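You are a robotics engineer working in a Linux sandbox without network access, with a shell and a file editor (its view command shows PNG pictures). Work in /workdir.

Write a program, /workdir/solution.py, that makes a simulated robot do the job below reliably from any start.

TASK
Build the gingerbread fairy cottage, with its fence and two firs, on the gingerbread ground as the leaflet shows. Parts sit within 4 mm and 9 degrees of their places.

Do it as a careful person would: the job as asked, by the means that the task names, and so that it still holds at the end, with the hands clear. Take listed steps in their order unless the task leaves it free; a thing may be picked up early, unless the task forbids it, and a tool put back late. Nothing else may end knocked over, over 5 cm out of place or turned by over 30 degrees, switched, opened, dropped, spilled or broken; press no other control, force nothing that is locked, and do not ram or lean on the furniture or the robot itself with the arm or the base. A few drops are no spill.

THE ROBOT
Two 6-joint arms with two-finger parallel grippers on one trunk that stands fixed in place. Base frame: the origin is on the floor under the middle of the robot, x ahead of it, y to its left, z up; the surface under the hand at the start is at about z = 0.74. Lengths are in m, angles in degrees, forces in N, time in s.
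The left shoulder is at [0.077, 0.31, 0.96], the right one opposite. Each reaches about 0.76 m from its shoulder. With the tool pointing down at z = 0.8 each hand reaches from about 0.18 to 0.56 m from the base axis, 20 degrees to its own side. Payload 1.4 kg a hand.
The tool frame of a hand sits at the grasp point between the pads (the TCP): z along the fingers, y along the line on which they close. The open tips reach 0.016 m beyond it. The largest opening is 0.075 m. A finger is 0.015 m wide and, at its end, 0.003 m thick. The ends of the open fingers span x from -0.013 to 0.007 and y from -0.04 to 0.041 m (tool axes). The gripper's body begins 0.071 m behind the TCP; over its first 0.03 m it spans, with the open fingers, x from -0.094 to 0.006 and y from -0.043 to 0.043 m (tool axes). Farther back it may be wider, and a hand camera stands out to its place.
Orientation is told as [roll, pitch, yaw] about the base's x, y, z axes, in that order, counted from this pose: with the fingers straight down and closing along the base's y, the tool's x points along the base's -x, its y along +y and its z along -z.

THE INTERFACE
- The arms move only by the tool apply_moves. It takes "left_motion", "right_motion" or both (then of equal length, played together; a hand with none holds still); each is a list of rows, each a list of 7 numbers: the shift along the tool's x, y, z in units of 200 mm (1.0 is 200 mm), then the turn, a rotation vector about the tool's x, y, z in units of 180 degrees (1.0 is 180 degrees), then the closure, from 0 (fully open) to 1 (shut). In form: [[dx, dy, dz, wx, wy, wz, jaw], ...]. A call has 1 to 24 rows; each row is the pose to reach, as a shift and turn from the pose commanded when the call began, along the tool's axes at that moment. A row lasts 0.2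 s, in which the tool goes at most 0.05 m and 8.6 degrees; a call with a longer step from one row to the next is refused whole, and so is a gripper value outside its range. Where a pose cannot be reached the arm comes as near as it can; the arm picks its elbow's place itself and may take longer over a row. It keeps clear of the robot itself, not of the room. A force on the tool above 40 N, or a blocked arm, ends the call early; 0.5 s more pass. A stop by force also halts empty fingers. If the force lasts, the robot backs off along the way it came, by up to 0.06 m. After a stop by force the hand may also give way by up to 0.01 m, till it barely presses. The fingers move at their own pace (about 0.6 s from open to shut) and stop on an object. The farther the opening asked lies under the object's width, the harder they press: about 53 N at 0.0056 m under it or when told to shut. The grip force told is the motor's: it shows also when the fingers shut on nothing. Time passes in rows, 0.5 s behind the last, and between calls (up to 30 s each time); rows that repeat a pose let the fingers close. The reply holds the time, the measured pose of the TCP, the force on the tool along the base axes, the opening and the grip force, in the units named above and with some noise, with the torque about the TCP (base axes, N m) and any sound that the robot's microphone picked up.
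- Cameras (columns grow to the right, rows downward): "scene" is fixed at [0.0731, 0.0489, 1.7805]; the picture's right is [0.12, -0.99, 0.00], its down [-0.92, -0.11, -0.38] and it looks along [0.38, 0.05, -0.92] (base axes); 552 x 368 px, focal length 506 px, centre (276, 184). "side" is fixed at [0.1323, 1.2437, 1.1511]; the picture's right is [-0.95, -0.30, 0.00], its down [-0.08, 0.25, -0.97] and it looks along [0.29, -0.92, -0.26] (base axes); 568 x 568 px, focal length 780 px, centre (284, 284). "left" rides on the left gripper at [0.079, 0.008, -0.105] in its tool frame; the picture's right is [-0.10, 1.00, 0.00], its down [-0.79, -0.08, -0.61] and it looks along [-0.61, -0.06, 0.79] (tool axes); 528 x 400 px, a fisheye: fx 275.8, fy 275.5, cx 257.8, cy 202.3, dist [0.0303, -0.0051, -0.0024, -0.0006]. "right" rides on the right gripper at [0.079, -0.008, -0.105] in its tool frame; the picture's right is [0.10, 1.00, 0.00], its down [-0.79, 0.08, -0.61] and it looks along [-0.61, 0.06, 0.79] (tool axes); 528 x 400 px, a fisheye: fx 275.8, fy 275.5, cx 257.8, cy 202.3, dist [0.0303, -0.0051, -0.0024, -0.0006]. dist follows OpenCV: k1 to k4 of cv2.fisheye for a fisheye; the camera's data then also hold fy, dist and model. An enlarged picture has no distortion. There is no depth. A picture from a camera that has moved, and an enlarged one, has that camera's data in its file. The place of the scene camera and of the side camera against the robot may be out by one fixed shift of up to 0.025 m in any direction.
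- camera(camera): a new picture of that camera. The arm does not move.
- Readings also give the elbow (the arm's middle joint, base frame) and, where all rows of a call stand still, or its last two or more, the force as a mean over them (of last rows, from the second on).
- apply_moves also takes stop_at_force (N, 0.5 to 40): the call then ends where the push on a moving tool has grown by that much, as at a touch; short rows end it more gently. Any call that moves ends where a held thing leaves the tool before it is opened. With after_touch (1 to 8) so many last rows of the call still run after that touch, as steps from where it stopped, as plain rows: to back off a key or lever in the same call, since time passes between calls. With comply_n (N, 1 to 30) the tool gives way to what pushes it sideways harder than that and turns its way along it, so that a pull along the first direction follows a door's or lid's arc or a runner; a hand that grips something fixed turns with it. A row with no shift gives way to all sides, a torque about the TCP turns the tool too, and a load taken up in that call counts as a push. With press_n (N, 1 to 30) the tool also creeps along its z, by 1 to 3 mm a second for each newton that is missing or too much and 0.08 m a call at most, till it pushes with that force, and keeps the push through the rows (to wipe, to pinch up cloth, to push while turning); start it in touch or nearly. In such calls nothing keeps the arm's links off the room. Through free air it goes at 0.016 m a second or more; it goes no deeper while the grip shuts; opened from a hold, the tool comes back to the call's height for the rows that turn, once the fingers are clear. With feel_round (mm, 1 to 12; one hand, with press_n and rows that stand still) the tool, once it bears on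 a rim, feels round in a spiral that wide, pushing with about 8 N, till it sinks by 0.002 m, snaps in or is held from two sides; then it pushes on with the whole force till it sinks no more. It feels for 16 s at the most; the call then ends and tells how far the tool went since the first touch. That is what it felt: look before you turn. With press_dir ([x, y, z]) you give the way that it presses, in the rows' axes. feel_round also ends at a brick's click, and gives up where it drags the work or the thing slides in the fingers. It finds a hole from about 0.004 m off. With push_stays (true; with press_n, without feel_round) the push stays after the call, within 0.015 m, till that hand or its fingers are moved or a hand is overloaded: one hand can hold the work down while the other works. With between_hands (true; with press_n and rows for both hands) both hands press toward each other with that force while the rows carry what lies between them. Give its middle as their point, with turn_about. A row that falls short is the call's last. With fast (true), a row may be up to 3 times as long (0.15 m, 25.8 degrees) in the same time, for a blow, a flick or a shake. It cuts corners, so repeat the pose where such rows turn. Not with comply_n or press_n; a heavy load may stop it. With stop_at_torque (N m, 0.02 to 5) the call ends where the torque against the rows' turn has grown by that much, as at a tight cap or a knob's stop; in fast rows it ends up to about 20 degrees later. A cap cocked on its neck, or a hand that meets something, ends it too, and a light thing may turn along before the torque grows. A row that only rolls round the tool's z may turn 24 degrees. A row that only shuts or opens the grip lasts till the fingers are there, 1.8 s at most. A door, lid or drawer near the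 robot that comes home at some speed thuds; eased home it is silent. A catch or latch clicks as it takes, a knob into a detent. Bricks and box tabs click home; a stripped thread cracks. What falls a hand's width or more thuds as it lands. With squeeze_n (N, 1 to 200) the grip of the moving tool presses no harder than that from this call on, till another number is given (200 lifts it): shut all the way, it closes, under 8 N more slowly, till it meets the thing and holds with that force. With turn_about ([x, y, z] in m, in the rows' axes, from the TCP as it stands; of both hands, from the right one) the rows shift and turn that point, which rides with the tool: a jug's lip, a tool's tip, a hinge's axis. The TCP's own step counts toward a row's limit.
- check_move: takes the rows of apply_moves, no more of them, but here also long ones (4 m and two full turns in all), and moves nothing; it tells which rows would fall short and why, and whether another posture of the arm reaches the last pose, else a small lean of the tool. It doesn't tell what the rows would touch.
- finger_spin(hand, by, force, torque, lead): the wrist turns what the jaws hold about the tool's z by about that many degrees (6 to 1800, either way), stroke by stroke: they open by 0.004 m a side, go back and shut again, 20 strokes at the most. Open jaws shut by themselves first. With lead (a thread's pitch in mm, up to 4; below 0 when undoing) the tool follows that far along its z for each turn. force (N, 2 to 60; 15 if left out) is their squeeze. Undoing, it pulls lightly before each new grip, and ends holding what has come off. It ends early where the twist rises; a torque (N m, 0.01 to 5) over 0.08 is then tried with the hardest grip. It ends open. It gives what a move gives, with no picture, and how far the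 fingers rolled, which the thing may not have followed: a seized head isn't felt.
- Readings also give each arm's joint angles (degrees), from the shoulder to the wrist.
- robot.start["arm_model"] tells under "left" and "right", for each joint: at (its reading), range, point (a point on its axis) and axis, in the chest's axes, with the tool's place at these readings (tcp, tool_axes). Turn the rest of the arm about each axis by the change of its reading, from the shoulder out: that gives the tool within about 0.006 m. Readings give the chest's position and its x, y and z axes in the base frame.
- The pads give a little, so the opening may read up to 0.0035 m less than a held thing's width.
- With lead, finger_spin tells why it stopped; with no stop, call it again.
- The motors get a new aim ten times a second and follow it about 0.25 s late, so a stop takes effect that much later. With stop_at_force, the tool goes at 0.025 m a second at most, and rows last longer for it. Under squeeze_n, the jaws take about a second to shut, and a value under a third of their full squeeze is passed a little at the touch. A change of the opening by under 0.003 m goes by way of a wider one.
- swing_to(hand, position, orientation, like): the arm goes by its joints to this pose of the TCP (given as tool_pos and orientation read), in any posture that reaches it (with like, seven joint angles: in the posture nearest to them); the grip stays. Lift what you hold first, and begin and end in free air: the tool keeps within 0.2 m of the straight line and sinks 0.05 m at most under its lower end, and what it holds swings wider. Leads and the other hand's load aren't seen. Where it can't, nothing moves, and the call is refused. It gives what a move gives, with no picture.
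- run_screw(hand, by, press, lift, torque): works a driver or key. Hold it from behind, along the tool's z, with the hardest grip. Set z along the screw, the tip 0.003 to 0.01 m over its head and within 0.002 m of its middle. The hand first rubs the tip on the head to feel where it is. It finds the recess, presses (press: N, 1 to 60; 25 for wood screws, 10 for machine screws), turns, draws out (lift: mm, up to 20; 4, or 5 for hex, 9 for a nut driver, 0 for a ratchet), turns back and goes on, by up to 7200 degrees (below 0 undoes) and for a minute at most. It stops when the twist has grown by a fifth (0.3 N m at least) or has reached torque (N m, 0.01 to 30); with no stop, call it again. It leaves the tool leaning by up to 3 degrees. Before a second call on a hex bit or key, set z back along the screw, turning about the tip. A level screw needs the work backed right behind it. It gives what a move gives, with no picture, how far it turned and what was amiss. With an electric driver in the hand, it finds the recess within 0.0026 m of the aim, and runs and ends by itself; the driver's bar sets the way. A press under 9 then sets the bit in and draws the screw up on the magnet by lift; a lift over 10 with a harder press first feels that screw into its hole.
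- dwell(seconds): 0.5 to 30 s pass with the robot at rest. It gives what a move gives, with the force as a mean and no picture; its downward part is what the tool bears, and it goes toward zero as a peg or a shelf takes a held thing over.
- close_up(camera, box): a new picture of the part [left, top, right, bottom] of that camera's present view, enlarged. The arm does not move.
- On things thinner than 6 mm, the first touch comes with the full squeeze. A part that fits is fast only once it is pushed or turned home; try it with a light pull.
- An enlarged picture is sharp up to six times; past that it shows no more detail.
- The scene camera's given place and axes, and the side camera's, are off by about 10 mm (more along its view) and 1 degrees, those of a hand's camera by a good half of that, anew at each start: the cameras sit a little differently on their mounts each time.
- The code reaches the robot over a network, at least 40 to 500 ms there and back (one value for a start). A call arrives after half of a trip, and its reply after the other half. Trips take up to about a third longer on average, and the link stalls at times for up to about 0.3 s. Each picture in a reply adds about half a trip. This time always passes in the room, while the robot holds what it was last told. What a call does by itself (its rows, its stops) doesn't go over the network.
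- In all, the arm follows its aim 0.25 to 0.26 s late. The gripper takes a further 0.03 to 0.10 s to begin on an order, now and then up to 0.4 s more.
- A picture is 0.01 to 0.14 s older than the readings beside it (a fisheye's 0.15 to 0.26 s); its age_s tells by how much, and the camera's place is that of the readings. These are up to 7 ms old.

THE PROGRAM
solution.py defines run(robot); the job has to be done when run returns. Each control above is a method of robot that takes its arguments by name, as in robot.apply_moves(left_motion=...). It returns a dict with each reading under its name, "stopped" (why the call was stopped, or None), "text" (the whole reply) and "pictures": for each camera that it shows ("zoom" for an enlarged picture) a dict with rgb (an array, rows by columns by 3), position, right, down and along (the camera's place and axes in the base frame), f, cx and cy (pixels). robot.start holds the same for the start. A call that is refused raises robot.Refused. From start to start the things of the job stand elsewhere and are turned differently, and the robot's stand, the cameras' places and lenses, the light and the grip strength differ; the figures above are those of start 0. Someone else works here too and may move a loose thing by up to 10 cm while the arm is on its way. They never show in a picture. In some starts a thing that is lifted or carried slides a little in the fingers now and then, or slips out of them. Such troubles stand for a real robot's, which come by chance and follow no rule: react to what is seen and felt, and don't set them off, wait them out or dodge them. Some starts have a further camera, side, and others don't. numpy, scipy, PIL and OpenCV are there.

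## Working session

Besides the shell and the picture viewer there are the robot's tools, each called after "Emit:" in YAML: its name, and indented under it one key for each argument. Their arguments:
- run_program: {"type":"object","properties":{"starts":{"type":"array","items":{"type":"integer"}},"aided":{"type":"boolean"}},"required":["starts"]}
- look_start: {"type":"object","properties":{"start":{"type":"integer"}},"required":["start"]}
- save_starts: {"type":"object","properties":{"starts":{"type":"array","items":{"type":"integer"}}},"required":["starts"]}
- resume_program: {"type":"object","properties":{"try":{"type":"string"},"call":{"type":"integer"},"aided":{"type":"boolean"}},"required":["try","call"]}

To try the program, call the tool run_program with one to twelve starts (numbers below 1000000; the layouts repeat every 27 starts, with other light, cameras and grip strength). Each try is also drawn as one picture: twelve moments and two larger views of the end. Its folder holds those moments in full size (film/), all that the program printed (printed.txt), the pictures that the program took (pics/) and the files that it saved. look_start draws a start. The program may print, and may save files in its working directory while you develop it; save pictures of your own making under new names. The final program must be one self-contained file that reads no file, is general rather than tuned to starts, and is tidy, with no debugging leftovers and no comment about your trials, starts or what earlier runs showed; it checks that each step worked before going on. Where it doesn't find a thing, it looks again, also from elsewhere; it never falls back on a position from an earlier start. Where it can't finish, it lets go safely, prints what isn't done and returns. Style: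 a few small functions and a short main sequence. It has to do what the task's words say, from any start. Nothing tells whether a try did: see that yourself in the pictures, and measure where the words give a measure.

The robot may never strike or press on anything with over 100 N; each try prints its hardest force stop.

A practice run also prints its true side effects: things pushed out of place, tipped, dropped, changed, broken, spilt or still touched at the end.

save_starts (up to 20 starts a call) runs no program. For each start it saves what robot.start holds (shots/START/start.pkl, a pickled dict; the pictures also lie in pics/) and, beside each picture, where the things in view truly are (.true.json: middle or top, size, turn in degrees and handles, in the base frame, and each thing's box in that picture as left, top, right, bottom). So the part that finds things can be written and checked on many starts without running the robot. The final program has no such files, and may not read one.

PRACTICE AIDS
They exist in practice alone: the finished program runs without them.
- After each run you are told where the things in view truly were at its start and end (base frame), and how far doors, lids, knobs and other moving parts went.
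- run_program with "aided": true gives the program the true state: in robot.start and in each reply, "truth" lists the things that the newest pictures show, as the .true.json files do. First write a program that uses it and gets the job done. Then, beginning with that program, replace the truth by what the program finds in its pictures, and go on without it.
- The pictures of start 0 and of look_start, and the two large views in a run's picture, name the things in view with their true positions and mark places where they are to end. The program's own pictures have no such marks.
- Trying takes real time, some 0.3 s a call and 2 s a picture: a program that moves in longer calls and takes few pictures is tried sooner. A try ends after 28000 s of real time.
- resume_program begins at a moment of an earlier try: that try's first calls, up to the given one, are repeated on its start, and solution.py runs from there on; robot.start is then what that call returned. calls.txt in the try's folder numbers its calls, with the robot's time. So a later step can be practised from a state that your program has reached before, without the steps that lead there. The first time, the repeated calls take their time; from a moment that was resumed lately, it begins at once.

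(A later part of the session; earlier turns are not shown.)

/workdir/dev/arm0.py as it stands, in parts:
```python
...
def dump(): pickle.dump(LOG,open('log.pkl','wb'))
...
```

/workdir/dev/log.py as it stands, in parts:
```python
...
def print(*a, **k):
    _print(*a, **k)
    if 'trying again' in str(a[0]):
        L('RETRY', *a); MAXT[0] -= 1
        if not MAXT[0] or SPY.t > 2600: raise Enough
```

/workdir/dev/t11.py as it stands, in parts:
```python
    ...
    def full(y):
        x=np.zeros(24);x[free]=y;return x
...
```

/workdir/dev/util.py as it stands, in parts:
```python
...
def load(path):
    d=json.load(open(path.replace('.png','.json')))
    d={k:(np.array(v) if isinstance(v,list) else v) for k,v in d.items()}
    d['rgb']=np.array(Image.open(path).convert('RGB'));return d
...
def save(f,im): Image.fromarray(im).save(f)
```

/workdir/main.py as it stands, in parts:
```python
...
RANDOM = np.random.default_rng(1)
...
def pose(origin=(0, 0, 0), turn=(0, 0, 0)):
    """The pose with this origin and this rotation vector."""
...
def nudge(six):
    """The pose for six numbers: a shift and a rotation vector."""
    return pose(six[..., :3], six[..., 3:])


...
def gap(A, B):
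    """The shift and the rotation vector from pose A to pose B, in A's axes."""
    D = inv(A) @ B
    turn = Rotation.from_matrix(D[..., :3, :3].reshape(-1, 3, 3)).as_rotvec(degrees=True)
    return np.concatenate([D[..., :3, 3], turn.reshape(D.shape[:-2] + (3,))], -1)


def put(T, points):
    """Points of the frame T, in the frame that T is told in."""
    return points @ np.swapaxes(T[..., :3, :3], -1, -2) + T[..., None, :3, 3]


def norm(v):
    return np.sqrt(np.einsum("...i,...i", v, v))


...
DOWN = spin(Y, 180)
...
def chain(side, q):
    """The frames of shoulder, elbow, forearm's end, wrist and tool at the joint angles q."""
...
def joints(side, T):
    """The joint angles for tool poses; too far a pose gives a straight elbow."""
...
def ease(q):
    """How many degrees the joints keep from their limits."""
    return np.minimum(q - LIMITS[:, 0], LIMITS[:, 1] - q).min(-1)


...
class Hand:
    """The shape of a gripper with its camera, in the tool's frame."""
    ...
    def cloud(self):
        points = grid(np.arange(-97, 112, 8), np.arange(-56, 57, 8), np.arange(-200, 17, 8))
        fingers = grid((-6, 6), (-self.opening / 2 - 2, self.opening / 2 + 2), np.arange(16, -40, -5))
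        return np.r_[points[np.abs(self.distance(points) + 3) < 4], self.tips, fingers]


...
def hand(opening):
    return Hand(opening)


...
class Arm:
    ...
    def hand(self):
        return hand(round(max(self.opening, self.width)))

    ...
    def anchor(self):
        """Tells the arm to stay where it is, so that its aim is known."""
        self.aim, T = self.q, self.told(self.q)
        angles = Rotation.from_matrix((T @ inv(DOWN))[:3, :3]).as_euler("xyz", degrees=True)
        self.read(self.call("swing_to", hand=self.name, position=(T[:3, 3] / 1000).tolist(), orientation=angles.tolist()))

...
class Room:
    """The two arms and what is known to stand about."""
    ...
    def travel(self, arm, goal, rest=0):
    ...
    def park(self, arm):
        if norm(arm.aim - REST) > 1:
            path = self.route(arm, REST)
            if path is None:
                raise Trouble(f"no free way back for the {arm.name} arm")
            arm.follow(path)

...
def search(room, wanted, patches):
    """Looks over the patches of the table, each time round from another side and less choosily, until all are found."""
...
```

Emit:
run_program:
  starts: [14,15,16,17,18,19,20,56]

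```text
start 14: the program ran to its end; ended at 328 s after 173 calls; force stops 0; side effects: none; picture: runs/037_start14/film.png
truly, at the start (base frame, m): gingerbread ground middle [0.469, 0.029, 0.751], turned -91.0 degrees; doorway gable middle [0.578, 0.335, 0.811], turned -88.0 degrees; window gable middle [0.628, 0.337, 0.811], turned -88.0 degrees; cottage door middle [0.378, -0.226, 0.775], turned -90.0 degrees; cottage fence middle [0.379, -0.323, 0.771], turned -90.0 degrees; cottage wall middle [0.474, 0.331, 0.776], turned -88.0 degrees; forked fir half middle [0.428, -0.236, 0.788], turned -90.0 degrees; pointed fir half middle [0.478, -0.235, 0.792], turned -90.0 degrees; cottage wall middle [0.524, 0.333, 0.776], turned -88.0 degrees; forked fir half middle [0.429, -0.34, 0.788], turned -90.0 degrees; pointed fir half middle [0.479, -0.339, 0.792], turned -90.0 degrees; cottage roof middle [0.289, 0.434, 0.76], turned -162.0 degrees; cottage roof middle [0.284, 0.231, 0.76], turned -2.0 degrees; wafer ridge roll middle [0.239, -0.258, 0.746], turned 2.0 degrees; marble roof board middle [0.286, 0.306, 0.744], turned -92.0 degrees; marble wafer board middle [0.298, -0.28, 0.748], turned -90.0 degrees
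truly, at the end (base frame, m): gingerbread ground middle [0.469, 0.029, 0.751], turned -91.0 degrees; doorway gable middle [0.454, 0.084, 0.815], turned -91.0 degrees; window gable middle [0.667, 0.223, 0.754], turned -93.0 degrees; cottage door middle [0.378, -0.226, 0.775], turned -90.0 degrees; cottage fence middle [0.379, -0.323, 0.771], turned -90.0 degrees; cottage wall middle [0.474, 0.331, 0.776], turned -88.0 degrees; forked fir half middle [0.428, -0.236, 0.788], turned -90.0 degrees; pointed fir half middle [0.478, -0.235, 0.792], turned -90.0 degrees; cottage wall middle [0.524, 0.333, 0.776], turned -88.0 degrees; forked fir half middle [0.429, -0.34, 0.788], turned -90.0 degrees; pointed fir half middle [0.479, -0.339, 0.792], turned -90.0 degrees; cottage roof middle [0.289, 0.434, 0.76], turned -162.0 degrees; cottage roof middle [0.284, 0.231, 0.76], turned -2.0 degrees; wafer ridge roll middle [0.239, -0.258, 0.746], turned 2.0 degrees; gable drying rack middle [0.549, 0.334, 0.749], turned -88.0 degrees; fir drying rack middle [0.428, -0.288, 0.749], turned -90.0 degrees
the window gable slipped out of the left hand; trying again
no hand can bring the window gable to its place; trying again
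no hand can bring the window gable to its place; trying again
no hand can bring the window gable to its place; trying again
no hand can bring the window gable to its place; trying again
no hand can bring the window gable to its place; trying again
no hand can bring the window gable to its place; trying again
no hand can bring the window gable to its place; trying again
no hand can bring the window gable to its place; trying again
no hand can bring the window gable to its place; trying again
no hand can bring the window gable to its place; trying again
no hand can bring the window gable to its place; trying again
no hand can bring the window gable to its place; trying again
no hand can bring the window gable to its place; trying again
no hand can bring the window gable to its place; trying again
no hand can bring the window gable to its place; trying again
end t=328 calls=173 cpu=54 built=1

start 15: the program ran to its end; ended at 1321 s after 569 calls; force stops 0; side effects: hut wall broken; picture: runs/037_start15/film.png
truly, at the start (base frame, m): gingerbread ground middle [0.442, 0.042, 0.751], turned -175.0 degrees; doorway gable middle [0.551, 0.356, 0.811], turned -103.0 degrees; window gable middle [0.6, 0.345, 0.811], turned -103.0 degrees; cottage door middle [0.523, -0.188, 0.775], turned -93.0 degrees; cottage fence middle [0.518, -0.284, 0.771], turned -93.0 degrees; cottage wall middle [0.449, 0.379, 0.776], turned -103.0 degrees; forked fir half middle [0.572, -0.2, 0.788], turned -93.0 degrees; pointed fir half middle [0.622, -0.203, 0.792], turned -93.0 degrees; cottage wall middle [0.498, 0.368, 0.776], turned -103.0 degrees; forked fir half middle [0.567, -0.304, 0.788], turned -93.0 degrees; pointed fir half middle [0.617, -0.307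, 0.792], turned -93.0 degrees; cottage roof middle [0.321, 0.49, 0.76], turned 14.0 degrees; cottage roof middle [0.344, 0.327, 0.76], turned 1.0 degrees; wafer ridge roll middle [0.442, -0.296, 0.747], turned 36.0 degrees; marble roof board middle [0.342, 0.402, 0.744], turned -89.0 degrees; moss brownie middle [0.388, -0.48, 0.758], turned -90.0 degrees
truly, at the end (base frame, m): gingerbread ground middle [0.347, 0.096, 0.751], turned -169.0 degrees; doorway gable middle [0.399, 0.114, 0.815], turned -169.0 degrees; window gable middle [0.415, 0.028, 0.813], turned 11.0 degrees; cottage door middle [0.523, -0.188, 0.775], turned -93.0 degrees; cottage fence middle [0.518, -0.284, 0.771], turned -93.0 degrees; cottage wall middle [0.276, 0.047, 0.765], turned 179.0 degrees; forked fir half middle [0.572, -0.2, 0.788], turned -93.0 degrees; pointed fir half middle [0.622, -0.203, 0.792], turned -93.0 degrees; cottage wall middle [0.498, 0.368, 0.776], turned -103.0 degrees; forked fir half middle [0.567, -0.304, 0.788], turned -93.0 degrees; pointed fir half middle [0.617, -0.307, 0.792], turned -93.0 degrees; cottage roof middle [0.321, 0.49, 0.76], turned 14.0 degrees; cottage roof middle [0.344, 0.327, 0.76], turned 1.0 degrees; wafer ridge roll middle [0.442, -0.296, 0.747], turned 36.0 degrees; moss brownie middle [0.388, -0.48, 0.758], turned -90.0 degrees; marble roof board middle [0.342, 0.402, 0.744], turned -89.0 degrees
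the window gable does not go in; trying again
the left arm was stopped: left hand out of reach, approached as far as the arm can; trying again
the left arm is at the end of its reach; trying again
the left arm was stopped: stopped in row 4 (right hand): the held thing left the tool; the commanded pose is now the measured one; trying again
the wall slipped out of the right hand; trying again
the right arm was stopped: right hand out of reach, approached as far as the arm can; trying again
the right arm was stopped: right hand out of reach, approached as far as the arm can; trying again
the right arm was stopped: right hand out of reach, approached as far as the arm can; trying again
the right arm was stopped: right hand out of reach, approached as far as the arm can; trying again
the right arm was stopped: right hand out of reach, approached as far as the arm can; trying again
the right arm was stopped: right hand out of reach, approached as far as the arm can; trying again
Stopped because the wall could not be put in. Not built in: wall, wall, fence, door, roof, roof, ridge roll, forked fir half, forked fir half, pointed fir half, pointed fir half
end t=1320 calls=569 cpu=271 built=2

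start 16: the program ran to its end; ended at 1297 s after 649 calls; force stops 0; side effects: none; picture: runs/037_start16/film.png
truly, at the start (base frame, m): gingerbread ground middle [0.483, 0.051, 0.751], turned -95.0 degrees; doorway gable middle [0.572, 0.399, 0.811], turned -93.0 degrees; window gable middle [0.622, 0.397, 0.811], turned -93.0 degrees; cottage door middle [0.484, -0.182, 0.775], turned -104.0 degrees; cottage fence middle [0.46, -0.276, 0.771], turned -104.0 degrees; cottage wall middle [0.467, 0.406, 0.776], turned -93.0 degrees; forked fir half middle [0.53, -0.204, 0.788], turned -104.0 degrees; pointed fir half middle [0.579, -0.217, 0.792], turned -104.0 degrees; cottage wall middle [0.517, 0.403, 0.776], turned -93.0 degrees; forked fir half middle [0.505, -0.305, 0.788], turned -104.0 degrees; pointed fir half middle [0.553, -0.318, 0.792], turned -104.0 degrees; cottage roof middle [0.322, 0.477, 0.76], turned -69.0 degrees; cottage roof middle [0.34, 0.297, 0.76], turned -1.0 degrees; wafer ridge roll middle [0.362, -0.347, 0.751], turned 28.0 degrees; marble wafer board middle [0.334, -0.233, 0.748], turned -86.0 degrees; marble roof board middle [0.341, 0.372, 0.744], turned -91.0 degrees
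truly, at the end (base frame, m): gingerbread ground middle [0.369, 0.053, 0.751], turned -96.0 degrees; doorway gable middle [0.361, 0.109, 0.815], turned -96.0 degrees; window gable middle [0.441, 0.1, 0.815], turned -96.0 degrees; cottage door middle [0.338, 0.133, 0.779], turned -6.0 degrees; cottage fence middle [0.29, 0.062, 0.775], turned -96.0 degrees; cottage wall middle [0.396, 0.062, 0.792], turned 174.0 degrees; forked fir half middle [0.314, -0.039, 0.792], turned -96.0 degrees; pointed fir half middle [0.315, -0.039, 0.808], turned -6.0 degrees; cottage wall middle [0.405, 0.145, 0.792], turned 173.0 degrees; forked fir half middle [0.411, -0.046, 0.792], turned -96.0 degrees; pointed fir half middle [0.411, -0.046, 0.808], turned -6.0 degrees; cottage roof middle [0.395, 0.063, 0.855], turned 83.0 degrees; cottage roof middle [0.407, 0.146, 0.855], turned 83.0 degrees; wafer ridge roll middle [0.4, 0.105, 0.887], turned 83.0 degrees; moss brownie middle [0.388, -0.48, 0.758], turned -90.0 degrees; marble roof board middle [0.341, 0.372, 0.744], turned -91.0 degrees
the left arm was stopped: left hand out of reach, approached as far as the arm can; trying again
the doorway gable slipped out of the left hand; trying again
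end t=1297 calls=649 cpu=112 built=13

start 17: the program ran to its end; ended at 1046 s after 545 calls; force stops 0; side effects: none; picture: runs/037_start17/film.png
truly, at the start (base frame, m): gingerbread ground middle [0.528, 0.168, 0.751], turned -96.0 degrees; doorway gable middle [0.555, 0.457, 0.811], turned -94.0 degrees; window gable middle [0.605, 0.454, 0.811], turned -94.0 degrees; cottage door middle [0.511, -0.12, 0.775], turned -86.0 degrees; cottage fence middle [0.518, -0.217, 0.771], turned -86.0 degrees; cottage wall middle [0.451, 0.465, 0.776], turned -94.0 degrees; forked fir half middle [0.562, -0.127, 0.788], turned -86.0 degrees; pointed fir half middle [0.612, -0.123, 0.792], turned -86.0 degrees; cottage wall middle [0.501, 0.461, 0.776], turned -94.0 degrees; forked fir half middle [0.569, -0.23, 0.788], turned -86.0 degrees; pointed fir half middle [0.619, -0.227, 0.792], turned -86.0 degrees; cottage roof middle [0.326, 0.564, 0.76], turned 138.0 degrees; cottage roof middle [0.325, 0.385, 0.76], turned -3.0 degrees; wafer ridge roll middle [0.364, -0.278, 0.746], turned -63.0 degrees; marble roof board middle [0.33, 0.46, 0.744], turned -93.0 degrees; moss brownie middle [0.388, -0.38, 0.758], turned -90.0 degrees
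truly, at the end (base frame, m): gingerbread ground middle [0.414, 0.121, 0.751], turned -93.0 degrees; doorway gable middle [0.402, 0.176, 0.815], turned -93.0 degrees; window gable middle [0.482, 0.171, 0.815], turned -93.0 degrees; cottage door middle [0.378, 0.199, 0.779], turned -2.0 degrees; cottage fence middle [0.333, 0.126, 0.775], turned 87.0 degrees; cottage wall middle [0.44, 0.132, 0.792], turned 176.0 degrees; forked fir half middle [0.461, 0.024, 0.792], turned -93.0 degrees; pointed fir half middle [0.461, 0.025, 0.808], turned -3.0 degrees; cottage wall middle [0.445, 0.215, 0.792], turned 176.0 degrees; forked fir half middle [0.364, 0.026, 0.792], turned -93.0 degrees; pointed fir half middle [0.364, 0.026, 0.808], turned -3.0 degrees; cottage roof middle [0.439, 0.132, 0.855], turned 86.0 degrees; cottage roof middle [0.444, 0.216, 0.855], turned 86.0 degrees; wafer ridge roll middle [0.444, 0.174, 0.887], turned 86.0 degrees; moss brownie middle [0.388, -0.38, 0.758], turned -90.0 degrees; marble roof board middle [0.33, 0.46, 0.744], turned -93.0 degrees
truly, parts that move: green brownie box right front ear turns from 90 (shut) to 0 (open) degrees: -0 at the start, -0 to -0 on the way, -0 at the end
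end t=1046 calls=545 cpu=101 built=13

start 18: the program ran to its end; ended at 1277 s after 554 calls; force stops 0; side effects: hut door broken; picture: runs/037_start18/film.png
truly, at the start (base frame, m): gingerbread ground middle [0.521, 0.085, 0.751], turned -91.0 degrees; doorway gable middle [0.558, 0.385, 0.811], turned -81.0 degrees; window gable middle [0.608, 0.392, 0.811], turned -81.0 degrees; cottage door middle [0.485, -0.21, 0.775], turned -102.0 degrees; cottage fence middle [0.465, -0.304, 0.771], turned -102.0 degrees; cottage wall middle [0.455, 0.369, 0.776], turned -81.0 degrees; forked fir half middle [0.532, -0.23, 0.788], turned -102.0 degrees; pointed fir half middle [0.581, -0.241, 0.792], turned -102.0 degrees; cottage wall middle [0.504, 0.377, 0.776], turned -81.0 degrees; forked fir half middle [0.51, -0.332, 0.788], turned -102.0 degrees; pointed fir half middle [0.559, -0.342, 0.792], turned -102.0 degrees; cottage roof middle [0.336, 0.423, 0.76], turned -5.0 degrees; cottage roof middle [0.334, 0.055, 0.752], turned -4.0 degrees; wafer ridge roll middle [0.325, -0.146, 0.754], turned 90.0 degrees; marble roof board middle [0.334, 0.331, 0.744], turned -91.0 degrees; moss brownie middle [0.388, -0.48, 0.758], turned -90.0 degrees
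truly, at the end (base frame, m): gingerbread ground middle [0.522, 0.085, 0.751], turned -91.0 degrees; doorway gable middle [0.511, 0.141, 0.815], turned -91.0 degrees; window gable middle [0.589, 0.138, 0.815], turned -91.0 degrees; cottage door middle [0.381, -0.208, 0.742], turned 12.0 degrees; cottage fence middle [0.442, 0.088, 0.775], turned -91.0 degrees; cottage wall middle [0.548, 0.098, 0.792], turned 178.0 degrees; forked fir half middle [0.532, -0.23, 0.788], turned -102.0 degrees; pointed fir half middle [0.581, -0.241, 0.792], turned -102.0 degrees; cottage wall middle [0.551, 0.181, 0.792], turned 178.0 degrees; forked fir half middle [0.51, -0.332, 0.788], turned -102.0 degrees; pointed fir half middle [0.559, -0.342, 0.792], turned -102.0 degrees; cottage roof middle [0.336, 0.423, 0.76], turned -5.0 degrees; cottage roof middle [0.334, 0.055, 0.752], turned -4.0 degrees; wafer ridge roll middle [0.324, -0.146, 0.754], turned 89.0 degrees; moss brownie middle [0.388, -0.48, 0.758], turned -90.0 degrees; marble roof board middle [0.334, 0.331, 0.744], turned -91.0 degrees
truly, parts that move: green brownie box right front ear turns from 90 (shut) to 0 (open) degrees: -0 at the start, -0 to -0 on the way, -0 at the end
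the door cannot be made out over its place; trying again
the door has shifted in the hand; trying again
the fingers missed the door; trying again
the fingers missed the door; trying again
something is in the way of the fingers at the door; trying again
the fingers missed the door; trying again
the fingers missed the door; trying again
the fingers missed the door; trying again
the fingers missed the door; trying again
Stopped because the door could not be put in. Not built in: door, roof, roof, ridge roll, forked fir half, forked fir half, pointed fir half, pointed fir half
end t=1277 calls=554 cpu=148 built=5

start 19: the program ran to its end; ended at 1911 s after 776 calls; force stops 0; side effects: none; picture: runs/037_start19/film.png
truly, at the start (base frame, m): gingerbread ground middle [0.525, 0.088, 0.751], turned -178.0 degrees; doorway gable middle [0.619, 0.328, 0.811], turned -106.0 degrees; window gable middle [0.667, 0.315, 0.811], turned -106.0 degrees; cottage door middle [0.492, -0.213, 0.775], turned -91.0 degrees; cottage fence middle [0.491, -0.31, 0.771], turned -91.0 degrees; cottage wall middle [0.518, 0.357, 0.776], turned -106.0 degrees; forked fir half middle [0.542, -0.224, 0.788], turned -91.0 degrees; pointed fir half middle [0.592, -0.224, 0.792], turned -91.0 degrees; cottage wall middle [0.567, 0.343, 0.776], turned -106.0 degrees; forked fir half middle [0.541, -0.328, 0.788], turned -91.0 degrees; pointed fir half middle [0.591, -0.328, 0.792], turned -91.0 degrees; cottage roof middle [0.391, 0.445, 0.76], turned -3.0 degrees; cottage roof middle [0.383, 0.296, 0.76], turned -3.0 degrees; wafer ridge roll middle [0.553, -0.104, 0.746], turned 113.0 degrees; marble roof board middle [0.387, 0.37, 0.744], turned -93.0 degrees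; moss brownie middle [0.438, -0.48, 0.758], turned -90.0 degrees
truly, at the end (base frame, m): gingerbread ground middle [0.412, 0.09, 0.751], turned 179.0 degrees; doorway gable middle [0.467, 0.103, 0.815], turned -1.0 degrees; window gable middle [0.467, 0.023, 0.815], turned 179.0 degrees; cottage door middle [0.49, 0.128, 0.779], turned 89.0 degrees; cottage fence middle [0.415, 0.17, 0.775], turned 178.0 degrees; cottage wall middle [0.509, 0.062, 0.792], turned 90.0 degrees; forked fir half middle [0.542, -0.224, 0.788], turned -91.0 degrees; pointed fir half middle [0.592, -0.224, 0.792], turned -91.0 degrees; cottage wall middle [0.425, 0.064, 0.792], turned 90.0 degrees; forked fir half middle [0.541, -0.328, 0.788], turned -91.0 degrees; pointed fir half middle [0.591, -0.328, 0.792], turned -91.0 degrees; cottage roof middle [0.391, 0.446, 0.76], turned -3.0 degrees; cottage roof middle [0.383, 0.296, 0.76], turned -3.0 degrees; wafer ridge roll middle [0.553, -0.104, 0.746], turned 113.0 degrees; marble roof board middle [0.387, 0.371, 0.744], turned -93.0 degrees; gable drying rack middle [0.591, 0.336, 0.749], turned -106.0 degrees
the doorway gable slipped out of the left hand; trying again
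the left arm was stopped: stopped in row 1 (left hand): the held thing left the tool; the commanded pose is now the measured one; trying again
the right arm was stopped: right hand out of reach, approached as far as the arm can; trying again
the right arm was stopped: right hand out of reach, approached as far as the arm can; trying again
the right arm was stopped: right hand out of reach, approached as far as the arm can; trying again
the right arm was stopped: right hand out of reach, approached as far as the arm can; trying again
the right arm was stopped: right hand out of reach, approached as far as the arm can; trying again
the right arm was stopped: right hand out of reach, approached as far as the arm can; trying again
the right arm was stopped: right hand out of reach, approached as far as the arm can; trying again
the right arm was stopped: right hand out of reach, approached as far as the arm can; trying again
the right arm was stopped: right hand out of reach, approached as far as the arm can; trying again
the right arm was stopped: right hand out of reach, approached as far as the arm can; trying again
the right arm was stopped: right hand out of reach, approached as far as the arm can; trying again
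the right arm was stopped: right hand out of reach, approached as far as the arm can; trying again
the right arm was stopped: right hand out of reach, approached as far as the arm can; trying again
the right arm was stopped: right hand out of reach, approached as far as the arm can; trying again
end t=1911 calls=776 cpu=480 built=6

start 20: the program ran to its end; ended at 2606 s after 1311 calls; force stops 0; side effects: hut ridge on the floor; picture: runs/037_start20/film.png
truly, at the start (base frame, m): gingerbread ground middle [0.414, 0.021, 0.751], turned 8.0 degrees; doorway gable middle [0.498, 0.273, 0.811], turned -83.0 degrees; window gable middle [0.548, 0.279, 0.811], turned -83.0 degrees; cottage door middle [0.387, -0.252, 0.775], turned -65.0 degrees; cottage fence middle [0.429, -0.34, 0.771], turned -65.0 degrees; cottage wall middle [0.394, 0.259, 0.776], turned -83.0 degrees; forked fir half middle [0.437, -0.24, 0.788], turned -65.0 degrees; pointed fir half middle [0.482, -0.218, 0.792], turned -65.0 degrees; cottage wall middle [0.444, 0.266, 0.776], turned -83.0 degrees; forked fir half middle [0.481, -0.334, 0.788], turned -65.0 degrees; pointed fir half middle [0.526, -0.312, 0.792], turned -65.0 degrees; cottage roof middle [0.338, 0.473, 0.759], turned -96.0 degrees; cottage roof middle [0.288, 0.245, 0.76], turned 0.0 degrees; wafer ridge roll middle [0.231, -0.227, 0.746], turned 25.0 degrees; marble roof board middle [0.288, 0.32, 0.744], turned -90.0 degrees; moss brownie middle [0.338, -0.53, 0.758], turned -90.0 degrees
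truly, at the end (base frame, m): gingerbread ground middle [0.355, -0.018, 0.751], turned 8.0 degrees; doorway gable middle [0.303, -0.041, 0.815], turned -172.0 degrees; window gable middle [0.291, 0.038, 0.815], turned -172.0 degrees; cottage door middle [0.285, -0.068, 0.779], turned 98.0 degrees; cottage fence middle [0.367, -0.097, 0.775], turned 9.0 degrees; cottage wall middle [0.337, 0.004, 0.792], turned -82.0 degrees; forked fir half middle [0.436, -0.24, 0.788], turned -65.0 degrees; pointed fir half middle [0.481, -0.219, 0.792], turned -65.0 degrees; cottage wall middle [0.256, -0.007, 0.792], turned -82.0 degrees; forked fir half middle [0.48, -0.334, 0.788], turned -65.0 degrees; pointed fir half middle [0.526, -0.313, 0.792], turned -65.0 degrees; cottage roof middle [0.255, -0.007, 0.855], turned 8.0 degrees; cottage roof middle [0.339, 0.005, 0.855], turned 8.0 degrees; wafer ridge roll middle [0.011, -0.352, 0.006], turned -62.0 degrees; gable drying rack middle [0.469, 0.269, 0.749], turned -82.0 degrees; fairy cottage leaflet middle [0.74, -0.068, 0.873], turned -98.0 degrees
truly, parts that move: green brownie box right front ear turns from 90 (shut) to 0 (open) degrees: -0 at the start, -0 to -0 on the way, -0 at the end; green brownie box inner wall turns from 90 (shut) to 0 (open) degrees: -0 at the start, -0 to -0 on the way, -0 at the end
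the left arm was stopped: left hand out of reach, approached as far as the arm can; trying again
the roof has moved; trying again
the fingers missed the roof; trying again
the fingers missed the roof; trying again
the fingers missed the roof; trying again
the fingers missed the roof; trying again
the fingers missed the roof; trying again
the ridge roll is not to be found; trying again
the ridge roll is not to be found; trying again
the ridge roll is not to be found; trying again
the ridge roll is not to be found; trying again
the ridge roll is not to be found; trying again
the ridge roll is not to be found; trying again
something is in the way of the fingers at the ridge roll; trying again
something is in the way of the fingers at the ridge roll; trying again
end t=2606 calls=1311 cpu=238 built=8

start 56: the program ran to its end; ended at 1009 s after 514 calls; force stops 0; side effects: none; picture: runs/037_start56/film.png
truly, at the start (base frame, m): gingerbread ground middle [0.537, 0.172, 0.751], turned -176.0 degrees; doorway gable middle [0.605, 0.404, 0.811], turned -95.0 degrees; window gable middle [0.655, 0.399, 0.811], turned -95.0 degrees; cottage door middle [0.486, -0.133, 0.775], turned -82.0 degrees; cottage fence middle [0.5, -0.229, 0.771], turned -82.0 degrees; cottage wall middle [0.501, 0.412, 0.776], turned -95.0 degrees; forked fir half middle [0.537, -0.136, 0.788], turned -82.0 degrees; pointed fir half middle [0.586, -0.128, 0.792], turned -82.0 degrees; cottage wall middle [0.551, 0.408, 0.776], turned -95.0 degrees; forked fir half middle [0.552, -0.239, 0.788], turned -82.0 degrees; pointed fir half middle [0.601, -0.231, 0.792], turned -82.0 degrees; cottage roof middle [0.437, 0.607, 0.76], turned -98.0 degrees; cottage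 roof middle [0.376, 0.447, 0.76], turned -15.0 degrees; wafer ridge roll middle [0.604, -0.014, 0.746], turned -81.0 degrees; moss brownie middle [0.438, -0.38, 0.758], turned -90.0 degrees; green brownie box right front ear middle [0.395, -0.591, 0.741], turned to -0.0 degrees (shut 90.0, open 0.0)
truly, at the end (base frame, m): gingerbread ground middle [0.362, 0.091, 0.751], turned -178.0 degrees; doorway gable middle [0.415, 0.109, 0.815], turned -178.0 degrees; window gable middle [0.418, 0.028, 0.815], turned -178.0 degrees; cottage door middle [0.435, 0.134, 0.779], turned 91.0 degrees; cottage fence middle [0.359, 0.171, 0.775], turned 1.0 degrees; cottage wall middle [0.458, 0.069, 0.792], turned 92.0 degrees; forked fir half middle [0.537, -0.136, 0.788], turned -81.0 degrees; pointed fir half middle [0.586, -0.128, 0.792], turned -81.0 degrees; cottage wall middle [0.374, 0.066, 0.792], turned 92.0 degrees; forked fir half middle [0.552, -0.238, 0.788], turned -81.0 degrees; pointed fir half middle [0.602, -0.231, 0.792], turned -81.0 degrees; cottage roof middle [0.374, 0.068, 0.855], turned 2.0 degrees; cottage roof middle [0.459, 0.07, 0.855], turned 2.0 degrees; wafer ridge roll middle [0.417, 0.069, 0.887], turned 2.0 degrees; marble wafer board middle [0.398, -0.13, 0.748], turned -90.0 degrees; marble roof board middle [0.388, 0.47, 0.744], turned -90.0 degrees
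truly, parts that move: green brownie box right front ear turns from 90 (shut) to 0 (open) degrees: -0 at the start, -0 to -0 on the way, -0 at the end
another part rests on the window gable; trying again
the left arm was stopped: left hand out of reach, approached as far as the arm can; trying again
the left arm was stopped: left hand out of reach, approached as far as the arm can; trying again
the left arm was stopped: left hand out of reach, approached as far as the arm can; trying again
the left arm was stopped: left hand out of reach, approached as far as the arm can; trying again
the left arm was stopped: left hand out of reach, approached as far as the arm can; trying again
the left arm was stopped: left hand out of reach, approached as far as the arm can; trying again
Traceback (most recent call last):
  File "solution.py", line 2116, in run
    try: _run(SPY)
         ~~~~^^^^^
  File "solution.py", line 2005, in run
    assemble(room)
    ~~~~~~~~^^^^^^
  File "solution.py", line 1991, in assemble
    spare_firs(room)
    ~~~~~~~~~~^^^^^^
  File "solution.py", line 1981, in spare_firs
    bring_near(room, done=lambda: doable(room, 0 * Z))
    ~~~~~~~~~~^^^^^^^^^^^^^^^^^^^^^^^^^^^^^^^^^^^^^^^^
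  File "solution.py", line 2048, in new
    after(r, *a, **k); return r
    ~~~~~^^^^^^^^^^^^
TypeError: <lambda>() got an unexpected keyword argument 'done'
end t=1008 calls=514 cpu=164 built=9
```

```bash
cd /workdir/dev; cat > cl.py <<'E'
from st import *
def calls(run,pics=False):
    C=[];f=open(f'/workdir/runs/{run}/calls.pkl','rb')
    while True:
        try: c=pickle.load(f)
        except EOFError: return C
        if not pics: c[2].pop('pictures')
        C.append(c)
def told(d,h):
    T=pose(np.multiply(d[h+'_tool_pos'],1000));T[:3,:3]=Rotation.from_euler('xyz',d[h+'_orientation'],degrees=True).as_matrix();return T@DOWN
def qq(d,h): return joints(1 if h=='left' else -1,told(d,h))
E
cat > t83.py <<'E'
from cl import *
np.set_printoptions(precision=0)
for r in sys.argv[1:]:
    C=calls(f'037_start{r}');k=0
    for n,(name,kw,d) in enumerate(C):
        key=[k for k in d if 'out of reach' in k]
        if key:
            h='left' if 'left_motion' in kw else 'right';o='left' if h=='right' else 'right';b=next(c[2] for c in C[n-1::-1] if 'left_width' in c[2]);rows=np.array(kw[h+'_motion']);s=1 if h=='left' else -1
            T=told(b,h)@nudge(rows[:,:6]*(200,200,200,180,180,180));q=joints(s,T)
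            k+=1
            if k<5: print(r,n,h,len(rows),'from',qq(b,h),'to',q[-1],T[-1,:3,3],'ease',ease(q).min().round(),'got',qq(d,h),'other',qq(d,o),'|',str(d[key[0]])[:330])
E
python3 t83.py 15 16 19 20 56
```

```text
15 354 left 8 from [ 27.  40.  85.  45.  75. -50.] to [ 27.  41.  86.  44.  75. -50.] [444.  92. 817.] ease 43.0 got [ 27.  40.  86.  45.  75. -50.] other [ 73.  38.  85.  35. 136. -30.] | row 7 (row 7: the arm would meet the other arm; short by 0.004 m and 0.0 degrees)
15 502 right 3 from [  68.   32.  103.   43.   89. -112.] to [  68.   34.  105.   39.   89. -112.] [247.  54. 793.] ease 6.0 got [  67.   32.  103.   43.   89. -112.] other [-35. -10.  84.  80.  90. -30.] | row 1 (row 1: the arm would meet the robot's body; short by 0.003 m and 0.0 degrees)
15 514 right 3 from [  67.   32.  103.   43.   88. -113.] to [  67.   34.  105.   39.   88. -112.] [249.  55. 794.] ease 5.0 got [  67.   32.  103.   43.   88. -113.] other [-34. -10.  85.  80.  90. -29.] | row 2 (row 2: the arm would meet the robot's body; short by 0.012 m and 0.0 degrees)
15 526 right 3 from [  67.   32.  103.   43.   88. -113.] to [  67.   34.  105.   39.   88. -113.] [248.  54. 793.] ease 5.0 got [  67.   32.  103.   43.   88. -113.] other [-35.  -9.  85.  80.  90. -30.] | row 2 (row 2: the arm would meet the robot's body; short by 0.013 m and 0.0 degrees)
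16 108 left 2 from [ 55.  36. 108.  41.  80. -40.] to [ 56.  35. 109.  40.  80. -39.] [231.  41. 773.] ease 48.0 got [ 55.  36. 108.  41.  80. -40.] other [-34. -10.  85.  80.  90. -29.] | row 1 (row 1: the arm would meet the robot's body; short by 0.008 m and 0.0 degrees)
19 501 right 7 from [ 69.  31.  99.  32. 130. -98.] to [ 76.  49.  72.  26. 143. -78.] [344. 171. 937.] ease 22.0 got [ 74.  42.  83.  28. 139. -86.] other [ 16.  46.  75.  56.  88. 108.] | row 4 (row 4: the arm would meet the other arm; short by 0.005 m and 2.0 degrees)
19 559 right 2 from [  69.   56.   69.   42.   88. -109.] to [  71.   57.   67.   42.   86. -108.] [270. 207. 783.] ease 10.0 got [  69.   56.   69.   42.   88. -109.] other [-35. -10.  85.  80.  90. -30.] | row 1 (row 1: the arm would meet the robot's body; short by 0.015 m and 1.0 degrees)
19 577 right 2 from [  70.   57.   67.   43.   89. -108.] to [  71.   58.   65.   43.   87. -107.] [268. 213. 782.] ease 11.0 got [  70.   57.   67.   43.   89. -108.] other [-35. -10.  85.  80.  90. -30.] | row 1 (row 1: the arm would meet the robot's body; short by 0.024 m and 2.0 degrees)
19 595 right 2 from [  69.   57.   66.   44.   88. -108.] to [  71.   59.   63.   44.   86. -106.] [267. 214. 782.] ease 12.0 got [  69.   57.   66.   44.   88. -108.] other [-35. -10.  85.  80.  90. -30.] | row 1 (row 1: the arm would meet the robot's body; short by 0.025 m and 2.0 degrees)
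20 135 left 2 from [ 64.  55.  70.  54.  80. -17.] to [ 66.  56.  69.  54.  80. -15.] [ 225. -107.  780.] ease 34.0 got [ 64.  55.  70.  54.  80. -17.] other [-35. -10.  85.  80.  90. -30.] | row 1 (row 1: the arm would meet the robot's body; short by 0.014 m and 0.0 degrees)
56 475 left 16 from [ 13.  15. 115.  51.  71.  16.] to [ 56.  10. 136.  28.  96. -30.] [228. 122. 812.] ease 38.0 got [ 56.   8. 134.  29.  96. -30.] other [-35. -10.  85.  80.  90. -30.] | row 15 (row 15: the arm would meet the robot's body; short by 0.01 m and 1.0 degrees)
56 482 left 9 from [-19. -14. 121.  58.  59. -67.] to [ 56.  10. 136.  27.  96. -31.] [230. 122. 812.] ease 32.0 got [ 54.  10. 135.  28.  95. -31.] other [-35. -10.  85.  80.  90. -30.] | row 8 (row 8: the arm would meet the robot's body; short by 0.005 m and 1.0 degrees)
56 489 left 14 from [-39.  19. 104.  74.  46. -98.] to [ 56.  11. 135.  28.  96. -29.] [228. 118. 810.] ease 16.0 got [ 57.   8. 134.  29.  97. -30.] other [-35. -10.  85.  80.  90. -30.] | row 13 (row 13: the arm would meet the robot's body; short by 0.01 m and 2.0 degrees)
56 496 left 12 from [-26.   6. 113.  80.  55. -53.] to [ 56.  11. 136.  27.  96. -30.] [229. 122. 808.] ease 10.0 got [ 54.   9. 135.  30.  94. -30.] other [-35. -10.  85.  80.  90. -30.] | row 11 (row 11: the arm would meet the robot's body; short by 0.007 m and 2.0 degrees)
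```

```bash
cd /workdir; cat > dev/exp40.py <<'E'

def run(robot):
    import pickle, time
    room = Room(robot); out = []; t0 = time.time()
    for arm in room.arms: arm.anchor(); room.park(arm)
    for arm in room.arms:
        room.travel(arm, np.array([45, 15, 100, 50, 90, 0.]), rest=1)
        pool = RANDOM.uniform((20, -25, 40, -30, 40, -115), (100, 80, 170, 85, 140, 115), (400000, 6)); T = arm.told(pool); p = T[:, :3, 3]
        keep = (p[:, 0] > 150) & (p[:, 0] < 340) & (p[:, 2] > 750) & (p[:, 2] < 1050) & (np.degrees(np.arccos(-T[:, 2, 2])) < 70)
        pool, T = pool[keep][:30000], T[keep][:30000]
        t0 = time.time()
        while time.time() - t0 < 100:
            now, qs, q = arm.told(arm.aim), [], arm.aim
            for k in range(24):
                c = RANDOM.integers(len(pool), size=1500); g = gap(now, T[c]); cost = np.max([norm(g[:, :3]) / 110, norm(g[:, 3:]) / 29, abs(pool[c] - q).max(1) / 40], 0)
                j = c[np.argmin(np.maximum(cost, 1))]; now, q = T[j], pool[j]; qs.append(q)
            rows = np.c_[gap(arm.told(arm.aim), arm.told(np.array(qs))) / (200, 200, 200, 180, 180, 180), np.zeros(24)]
            try: r = robot.check_move(**{arm.name + '_motion': rows.tolist()}); out.append((arm.side, np.array(qs), r['text']))
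            except robot.Refused as e: out.append((arm.side, np.array(qs), 'REFUSED ' + str(e)))
        room.park(arm)
    pickle.dump(out, open('probe.pkl', 'wb')); print(len(out)); print(out[0][2][:900]); print(out[1][2][:400])
E
cat main.py dev/exp40.py > solution.py
```

```text
(no output)
```

Emit:
run_program:
  starts: [0]
  aided: true

```text
start 0: the program ran to its end; ended at 184 s after 347 calls; force stops 0; side effects: none; picture: runs/038_start0/film.png
truly, at the start (base frame, m): gingerbread ground middle [0.47, 0.077, 0.751], turned -9.0 degrees; doorway gable middle [0.563, 0.382, 0.811], turned -111.0 degrees; window gable middle [0.61, 0.365, 0.811], turned -111.0 degrees; cottage door middle [0.451, -0.148, 0.775], turned -95.0 degrees; cottage fence middle [0.442, -0.245, 0.771], turned -95.0 degrees; cottage wall middle [0.465, 0.419, 0.776], turned -111.0 degrees; forked fir half middle [0.5, -0.163, 0.788], turned -95.0 degrees; pointed fir half middle [0.55, -0.168, 0.792], turned -95.0 degrees; cottage wall middle [0.512, 0.402, 0.776], turned -111.0 degrees; forked fir half middle [0.49, -0.267, 0.788], turned -95.0 degrees; pointed fir half middle [0.54, -0.271, 0.792], turned -95.0 degrees; cottage roof middle [0.326, 0.446, 0.76], turned 2.0 degrees; cottage roof middle [0.331, 0.296, 0.76], turned 2.0 degrees; wafer ridge roll middle [0.301, -0.168, 0.752], turned 88.0 degrees; marble roof board middle [0.329, 0.371, 0.744], turned -88.0 degrees; moss brownie middle [0.388, -0.43, 0.758], turned -90.0 degrees
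truly, at the end (base frame, m): gingerbread ground middle [0.47, 0.077, 0.751], turned -9.0 degrees; doorway gable middle [0.563, 0.382, 0.811], turned -111.0 degrees; window gable middle [0.61, 0.365, 0.811], turned -111.0 degrees; cottage door middle [0.451, -0.148, 0.775], turned -95.0 degrees; cottage fence middle [0.442, -0.245, 0.771], turned -95.0 degrees; cottage wall middle [0.465, 0.419, 0.776], turned -111.0 degrees; forked fir half middle [0.5, -0.163, 0.788], turned -95.0 degrees; pointed fir half middle [0.55, -0.168, 0.792], turned -95.0 degrees; cottage wall middle [0.512, 0.402, 0.776], turned -111.0 degrees; forked fir half middle [0.49, -0.267, 0.788], turned -95.0 degrees; pointed fir half middle [0.54, -0.271, 0.792], turned -95.0 degrees; cottage roof middle [0.326, 0.446, 0.76], turned 2.0 degrees; cottage roof middle [0.331, 0.296, 0.76], turned 2.0 degrees; wafer ridge roll middle [0.301, -0.168, 0.752], turned 88.0 degrees; moss brownie middle [0.388, -0.43, 0.758], turned -90.0 degrees; marble roof board middle [0.329, 0.371, 0.744], turned -88.0 degrees
339
left hand would fall short: row 24 (row 24: the arm would meet the robot's body; short by 0.074 m and 23.0 degrees; no clear posture reaches the last pose from here)
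left hand would fall short: row 5, 6, 7, 13, 14, 15, 16, 17, 18, 20, 21, 23, 24 (row 5: the arm would meet the robot's body; short by 0.085 m and 15.0 degrees; no clear posture reaches the last pose from here)
```

```bash
cd /workdir/dev; cat > t84.py <<'E'
from cl import *
import re,cv2
out=pickle.load(open('/workdir/runs/038_start0/probe.pkl','rb'))
D=[];why=collections.Counter()
for side,qs,t in out:
    if t.startswith('REF'): why[t[:60]]+=1;continue
    m=re.search(r'short: row ([\d, ]+)\(row \d+: ([^;]*);',t);bad=[int(x)-1 for x in m.group(1).split(',')] if m else []
    why[m.group(2) if m else t[:40]]+=1
    for k,q in enumerate(qs):
        if k not in bad: D.append((side,0,*q))
        elif k==bad[0] and 'body' in m.group(2): D.append((side,2,*q))
        elif k-1 not in bad: D.append((side,1,*q))
D=np.array(D);print(why,collections.Counter(D[:,1]));np.save('/tmp/D.npy',D)
# free-space map: min x of hand points as function of y,z
H=hand(40).cloud
for name in 'hand','balls':
  mn=np.full((14,17),999.)
  for side in 1,-1:
    q=D[(D[:,0]==side)&(D[:,1]==0),2:];_,e,b,w,T=chain(side,q)
    P=put(T,H) if name=='hand' else np.concatenate([put(e,np.array([[0,0,-90],[0,0,0],[-60,0,70],[-60,0,150]])),put(b,np.array([[0,0,0],[-60,0,74]])),put(w,np.zeros((1,3)))],-2)
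    P=P.reshape(-1,3);i=((P[:,2]-760)//30).astype(int);j=((P[:,1]+340)//40).astype(int);ok=(i>=0)&(i<14)&(j>=0)&(j<17)
    np.minimum.at(mn,(i[ok],j[ok]),P[ok,0])
  print(name,'y',np.arange(-320,321,40))
  for i in range(13,-1,-1): print(775+30*i,mn[i].astype(int))
E
python3 t84.py
```

```text
Counter({"the arm would meet the robot's body": 297, 'every row is in reach': 41, 'the arm would meet the other arm': 1}) Counter({np.float64(0.0): 5740, np.float64(2.0): 297, np.float64(1.0): 288})
hand y [-320 -280 -240 -200 -160 -120  -80  -40    0   40   80  120  160  200  240  280  320]
1165 [155 121  93  66  53  45  17   8  34  19  10  33  45 108 123 124 131]
1135 [148  80  83  64  40  20   0  -5   7   5   5  14  29  65  81 101 123]
1105 [116  64  66  -5  -3  13   5   0  -4   7   3  -2   3  20  -3  46 117]
1075 [104  43  37 -10 -19  -7  -6  -7   1  -3   4 -14  -1   1  -7  13  72]
1045 [ 87  58  16   4 -11   7   0 -10  -7   0   0  -2   0  -4  -9  28  72]
1015 [105  68   8  14   1  -3  -2  -7  -6  12   1  -3   4   3   1  47  97]
985 [106  99  28  29 -12 -11 -14 -13   6   2  -8 -17 -19  -4  31 103 121]
955 [120 108  64  21  -2 -10 -16  -9   7 -15 -17  -5  -9  25  34 106 122]
925 [129 102  76  36  19  11  -2   5   2 -10   4  12  14  16  52  90 112]
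895 [114 107  83  18  11  -2  -8   5   5   0   3  17  20  50  78 100 116]
865 [119 131  96  38  39   8  10  36  53  35  19  40  48  77  93 103 148]
835 [193 151 153 102 107  40  75  89 114  65  62 110 105 112 143 165 177]
805 [190 189 161 159 159 149 154 170 165 164 165 163 170 176 177 175 195]
775 [200 173 179 174 175 168 152 163 177 165 176 178 154 172 184 204 220]
balls y [-320 -280 -240 -200 -160 -120  -80  -40    0   40   80  120  160  200  240  280  320]
1165 [999  66  64  61  72  56  84  35  40  64  65  46  56  73  70  61 999]
1135 [999 103  68  62  69  28  56  39  34  46  49  45  83  90  74  98 999]
1105 [999 104  22  91  63  67  58  49  41  51  49  54  89 122  76 101 999]
1075 [999 999 118 112  26  64  36  34  53  41  65 113  96  58 171 235 999]
1045 [999 999 127  77  83  81  62  71  37  52  59  58  89  88 143 999 999]
1015 [999 999 138 147 110  87  76  39  73 112  92  98 120 114 155 999 999]
985 [999 999 168 147  63  65 132 118 102  59 149 105 133 148 164 999 999]
955 [999 999 174 207 208 168  35 108 140 187 179  59 150 174 224 999 999]
925 [999 999 215 194 177 153 184 162 198 171 205 153 171 209 226 999 999]
895 [999 999 999 277 264 197 198 216 156 175 205 197 212 307 999 999 999]
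865 [999 999 999 366 262 270 190 271 246 209 288 236 213 225 999 999 999]
835 [999 999 999 310 407 297 368 400 370 388 230 339 340 320 999 999 999]
805 [999 999 999 999 999 999 295 359 999 273 216 422 999 363 999 999 999]
775 [999 999 999 343 999 999 999 999 999 999 999 233 999 999 999 999 999]
```

View /workdir/start0/pics/000_side.png

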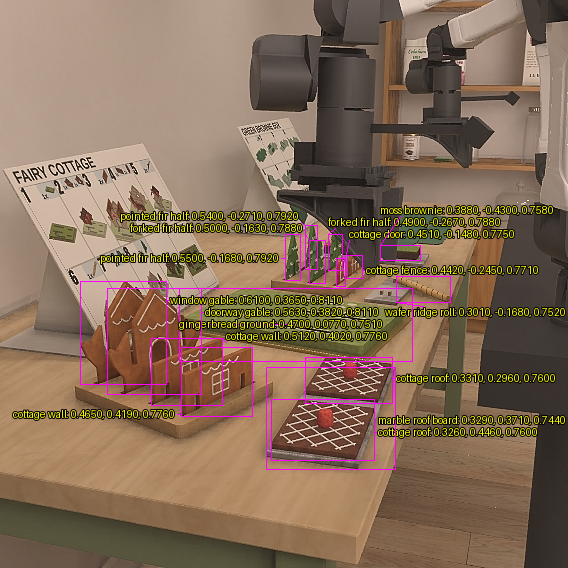

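```bash
cd /workdir/dev; cat > t85.py <<'E'
from cl import *
D=np.load('/tmp/D.npy');np.set_printoptions(precision=0)
got=np.array([(-1,67,32,103,43,89,-112),(1,55,36,108,41,80,-40),(-1,69,56,69,42,88,-109),(-1,70,57,67,43,89,-108),(1,64,55,70,54,80,-17),(1,56,8,134,29,96,-30),(1,54,10,135,28,95,-31)])
T=np.array([chain(d[0],d[2:])[-1] for d in D]);Tg=np.array([chain(d[0],d[1:])[-1] for d in got]);bad=D[:,1]>0
from scipy.optimize import minimize
def dist(T,p):
    X0,Z0,R=p[:3];S=p[3:].reshape(-1,4);S=np.r_[S,S*(1,-1,1,1)]
    x,y,z=np.moveaxis(put(T,S[:,:3]),-1,0);a,b=x-X0,z-Z0
    box=np.where((a>0)&(b>0),np.hypot(a,b),np.maximum(a,b))
    cyl=np.maximum(np.hypot(x-60,abs(y)-300)-R,z-1010)
    return (np.minimum(box,cyl)-S[:,3]).min(-1)
for name,pts in (('corners',np.r_[Hand.corners,hand(75).tips]),('cloud',hand(75).cloud[::5])):
  x,y,z=np.moveaxis(put(T,pts),-1,0);xg,yg,zg=np.moveaxis(put(Tg,pts),-1,0)
  res=[]
  for X0 in range(130,200,5):
    for Z0 in range(830,940,10):
      d=np.minimum(np.maximum(x-X0,z-Z0),np.hypot(x-70,abs(y)-300)-60).min(-1);res.append((int((bad&(d>0)).sum()),int((~bad&(d<0)).sum()),X0,Z0,np.maximum(xg-X0,zg-Z0).min(-1)))
  for w in 1,5,30: print(name,min(res,key=lambda r:w*r[0]+r[1]))
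for T_ in Tg:
    P=put(T_,hand(75).cloud);k=np.maximum(P[:,0]-160,P[:,2]-860).argmin();print(P[k],hand(75).cloud[k], T_[:3,3])
E
python3 t85.py
```

```text
corners (140, 216, 170, 840, array([40., 25., 16., 11., 22., 27., 27.]))
corners (53, 395, 170, 860, array([20., 25., 15.,  9., 22., 25., 15.]))
corners (13, 696, 185, 870, array([10., 10., -0., -4.,  7., 12.,  5.]))
cloud (113, 141, 165, 850, array([17., 30., 20., 15., 28., 16., 16.]))
cloud (25, 295, 175, 860, array([ 7., 20., 10.,  5., 18.,  6.,  6.]))
cloud (5, 599, 185, 870, array([-3., 10.,  0., -5.,  8., -4., -4.]))
[170.   5. 867.] [-81.  48. -56.] [251.  54. 813.]
[194.  -1. 814.] [-49. -48. -32.] [239.  43. 772.]
[185. 137. 864.] [-97.  40. -96.] [288. 193. 784.]
[180. 143. 864.] [-97.  40. -96.] [283. 199. 785.]
[192. -94. 818.] [  7. -48. -32.] [235. -97. 779.]
[177. 118. 871.] [  7. -48. -56.] [235. 111. 825.]
[178. 127. 869.] [  7. -48. -64.] [235. 122. 813.]
```

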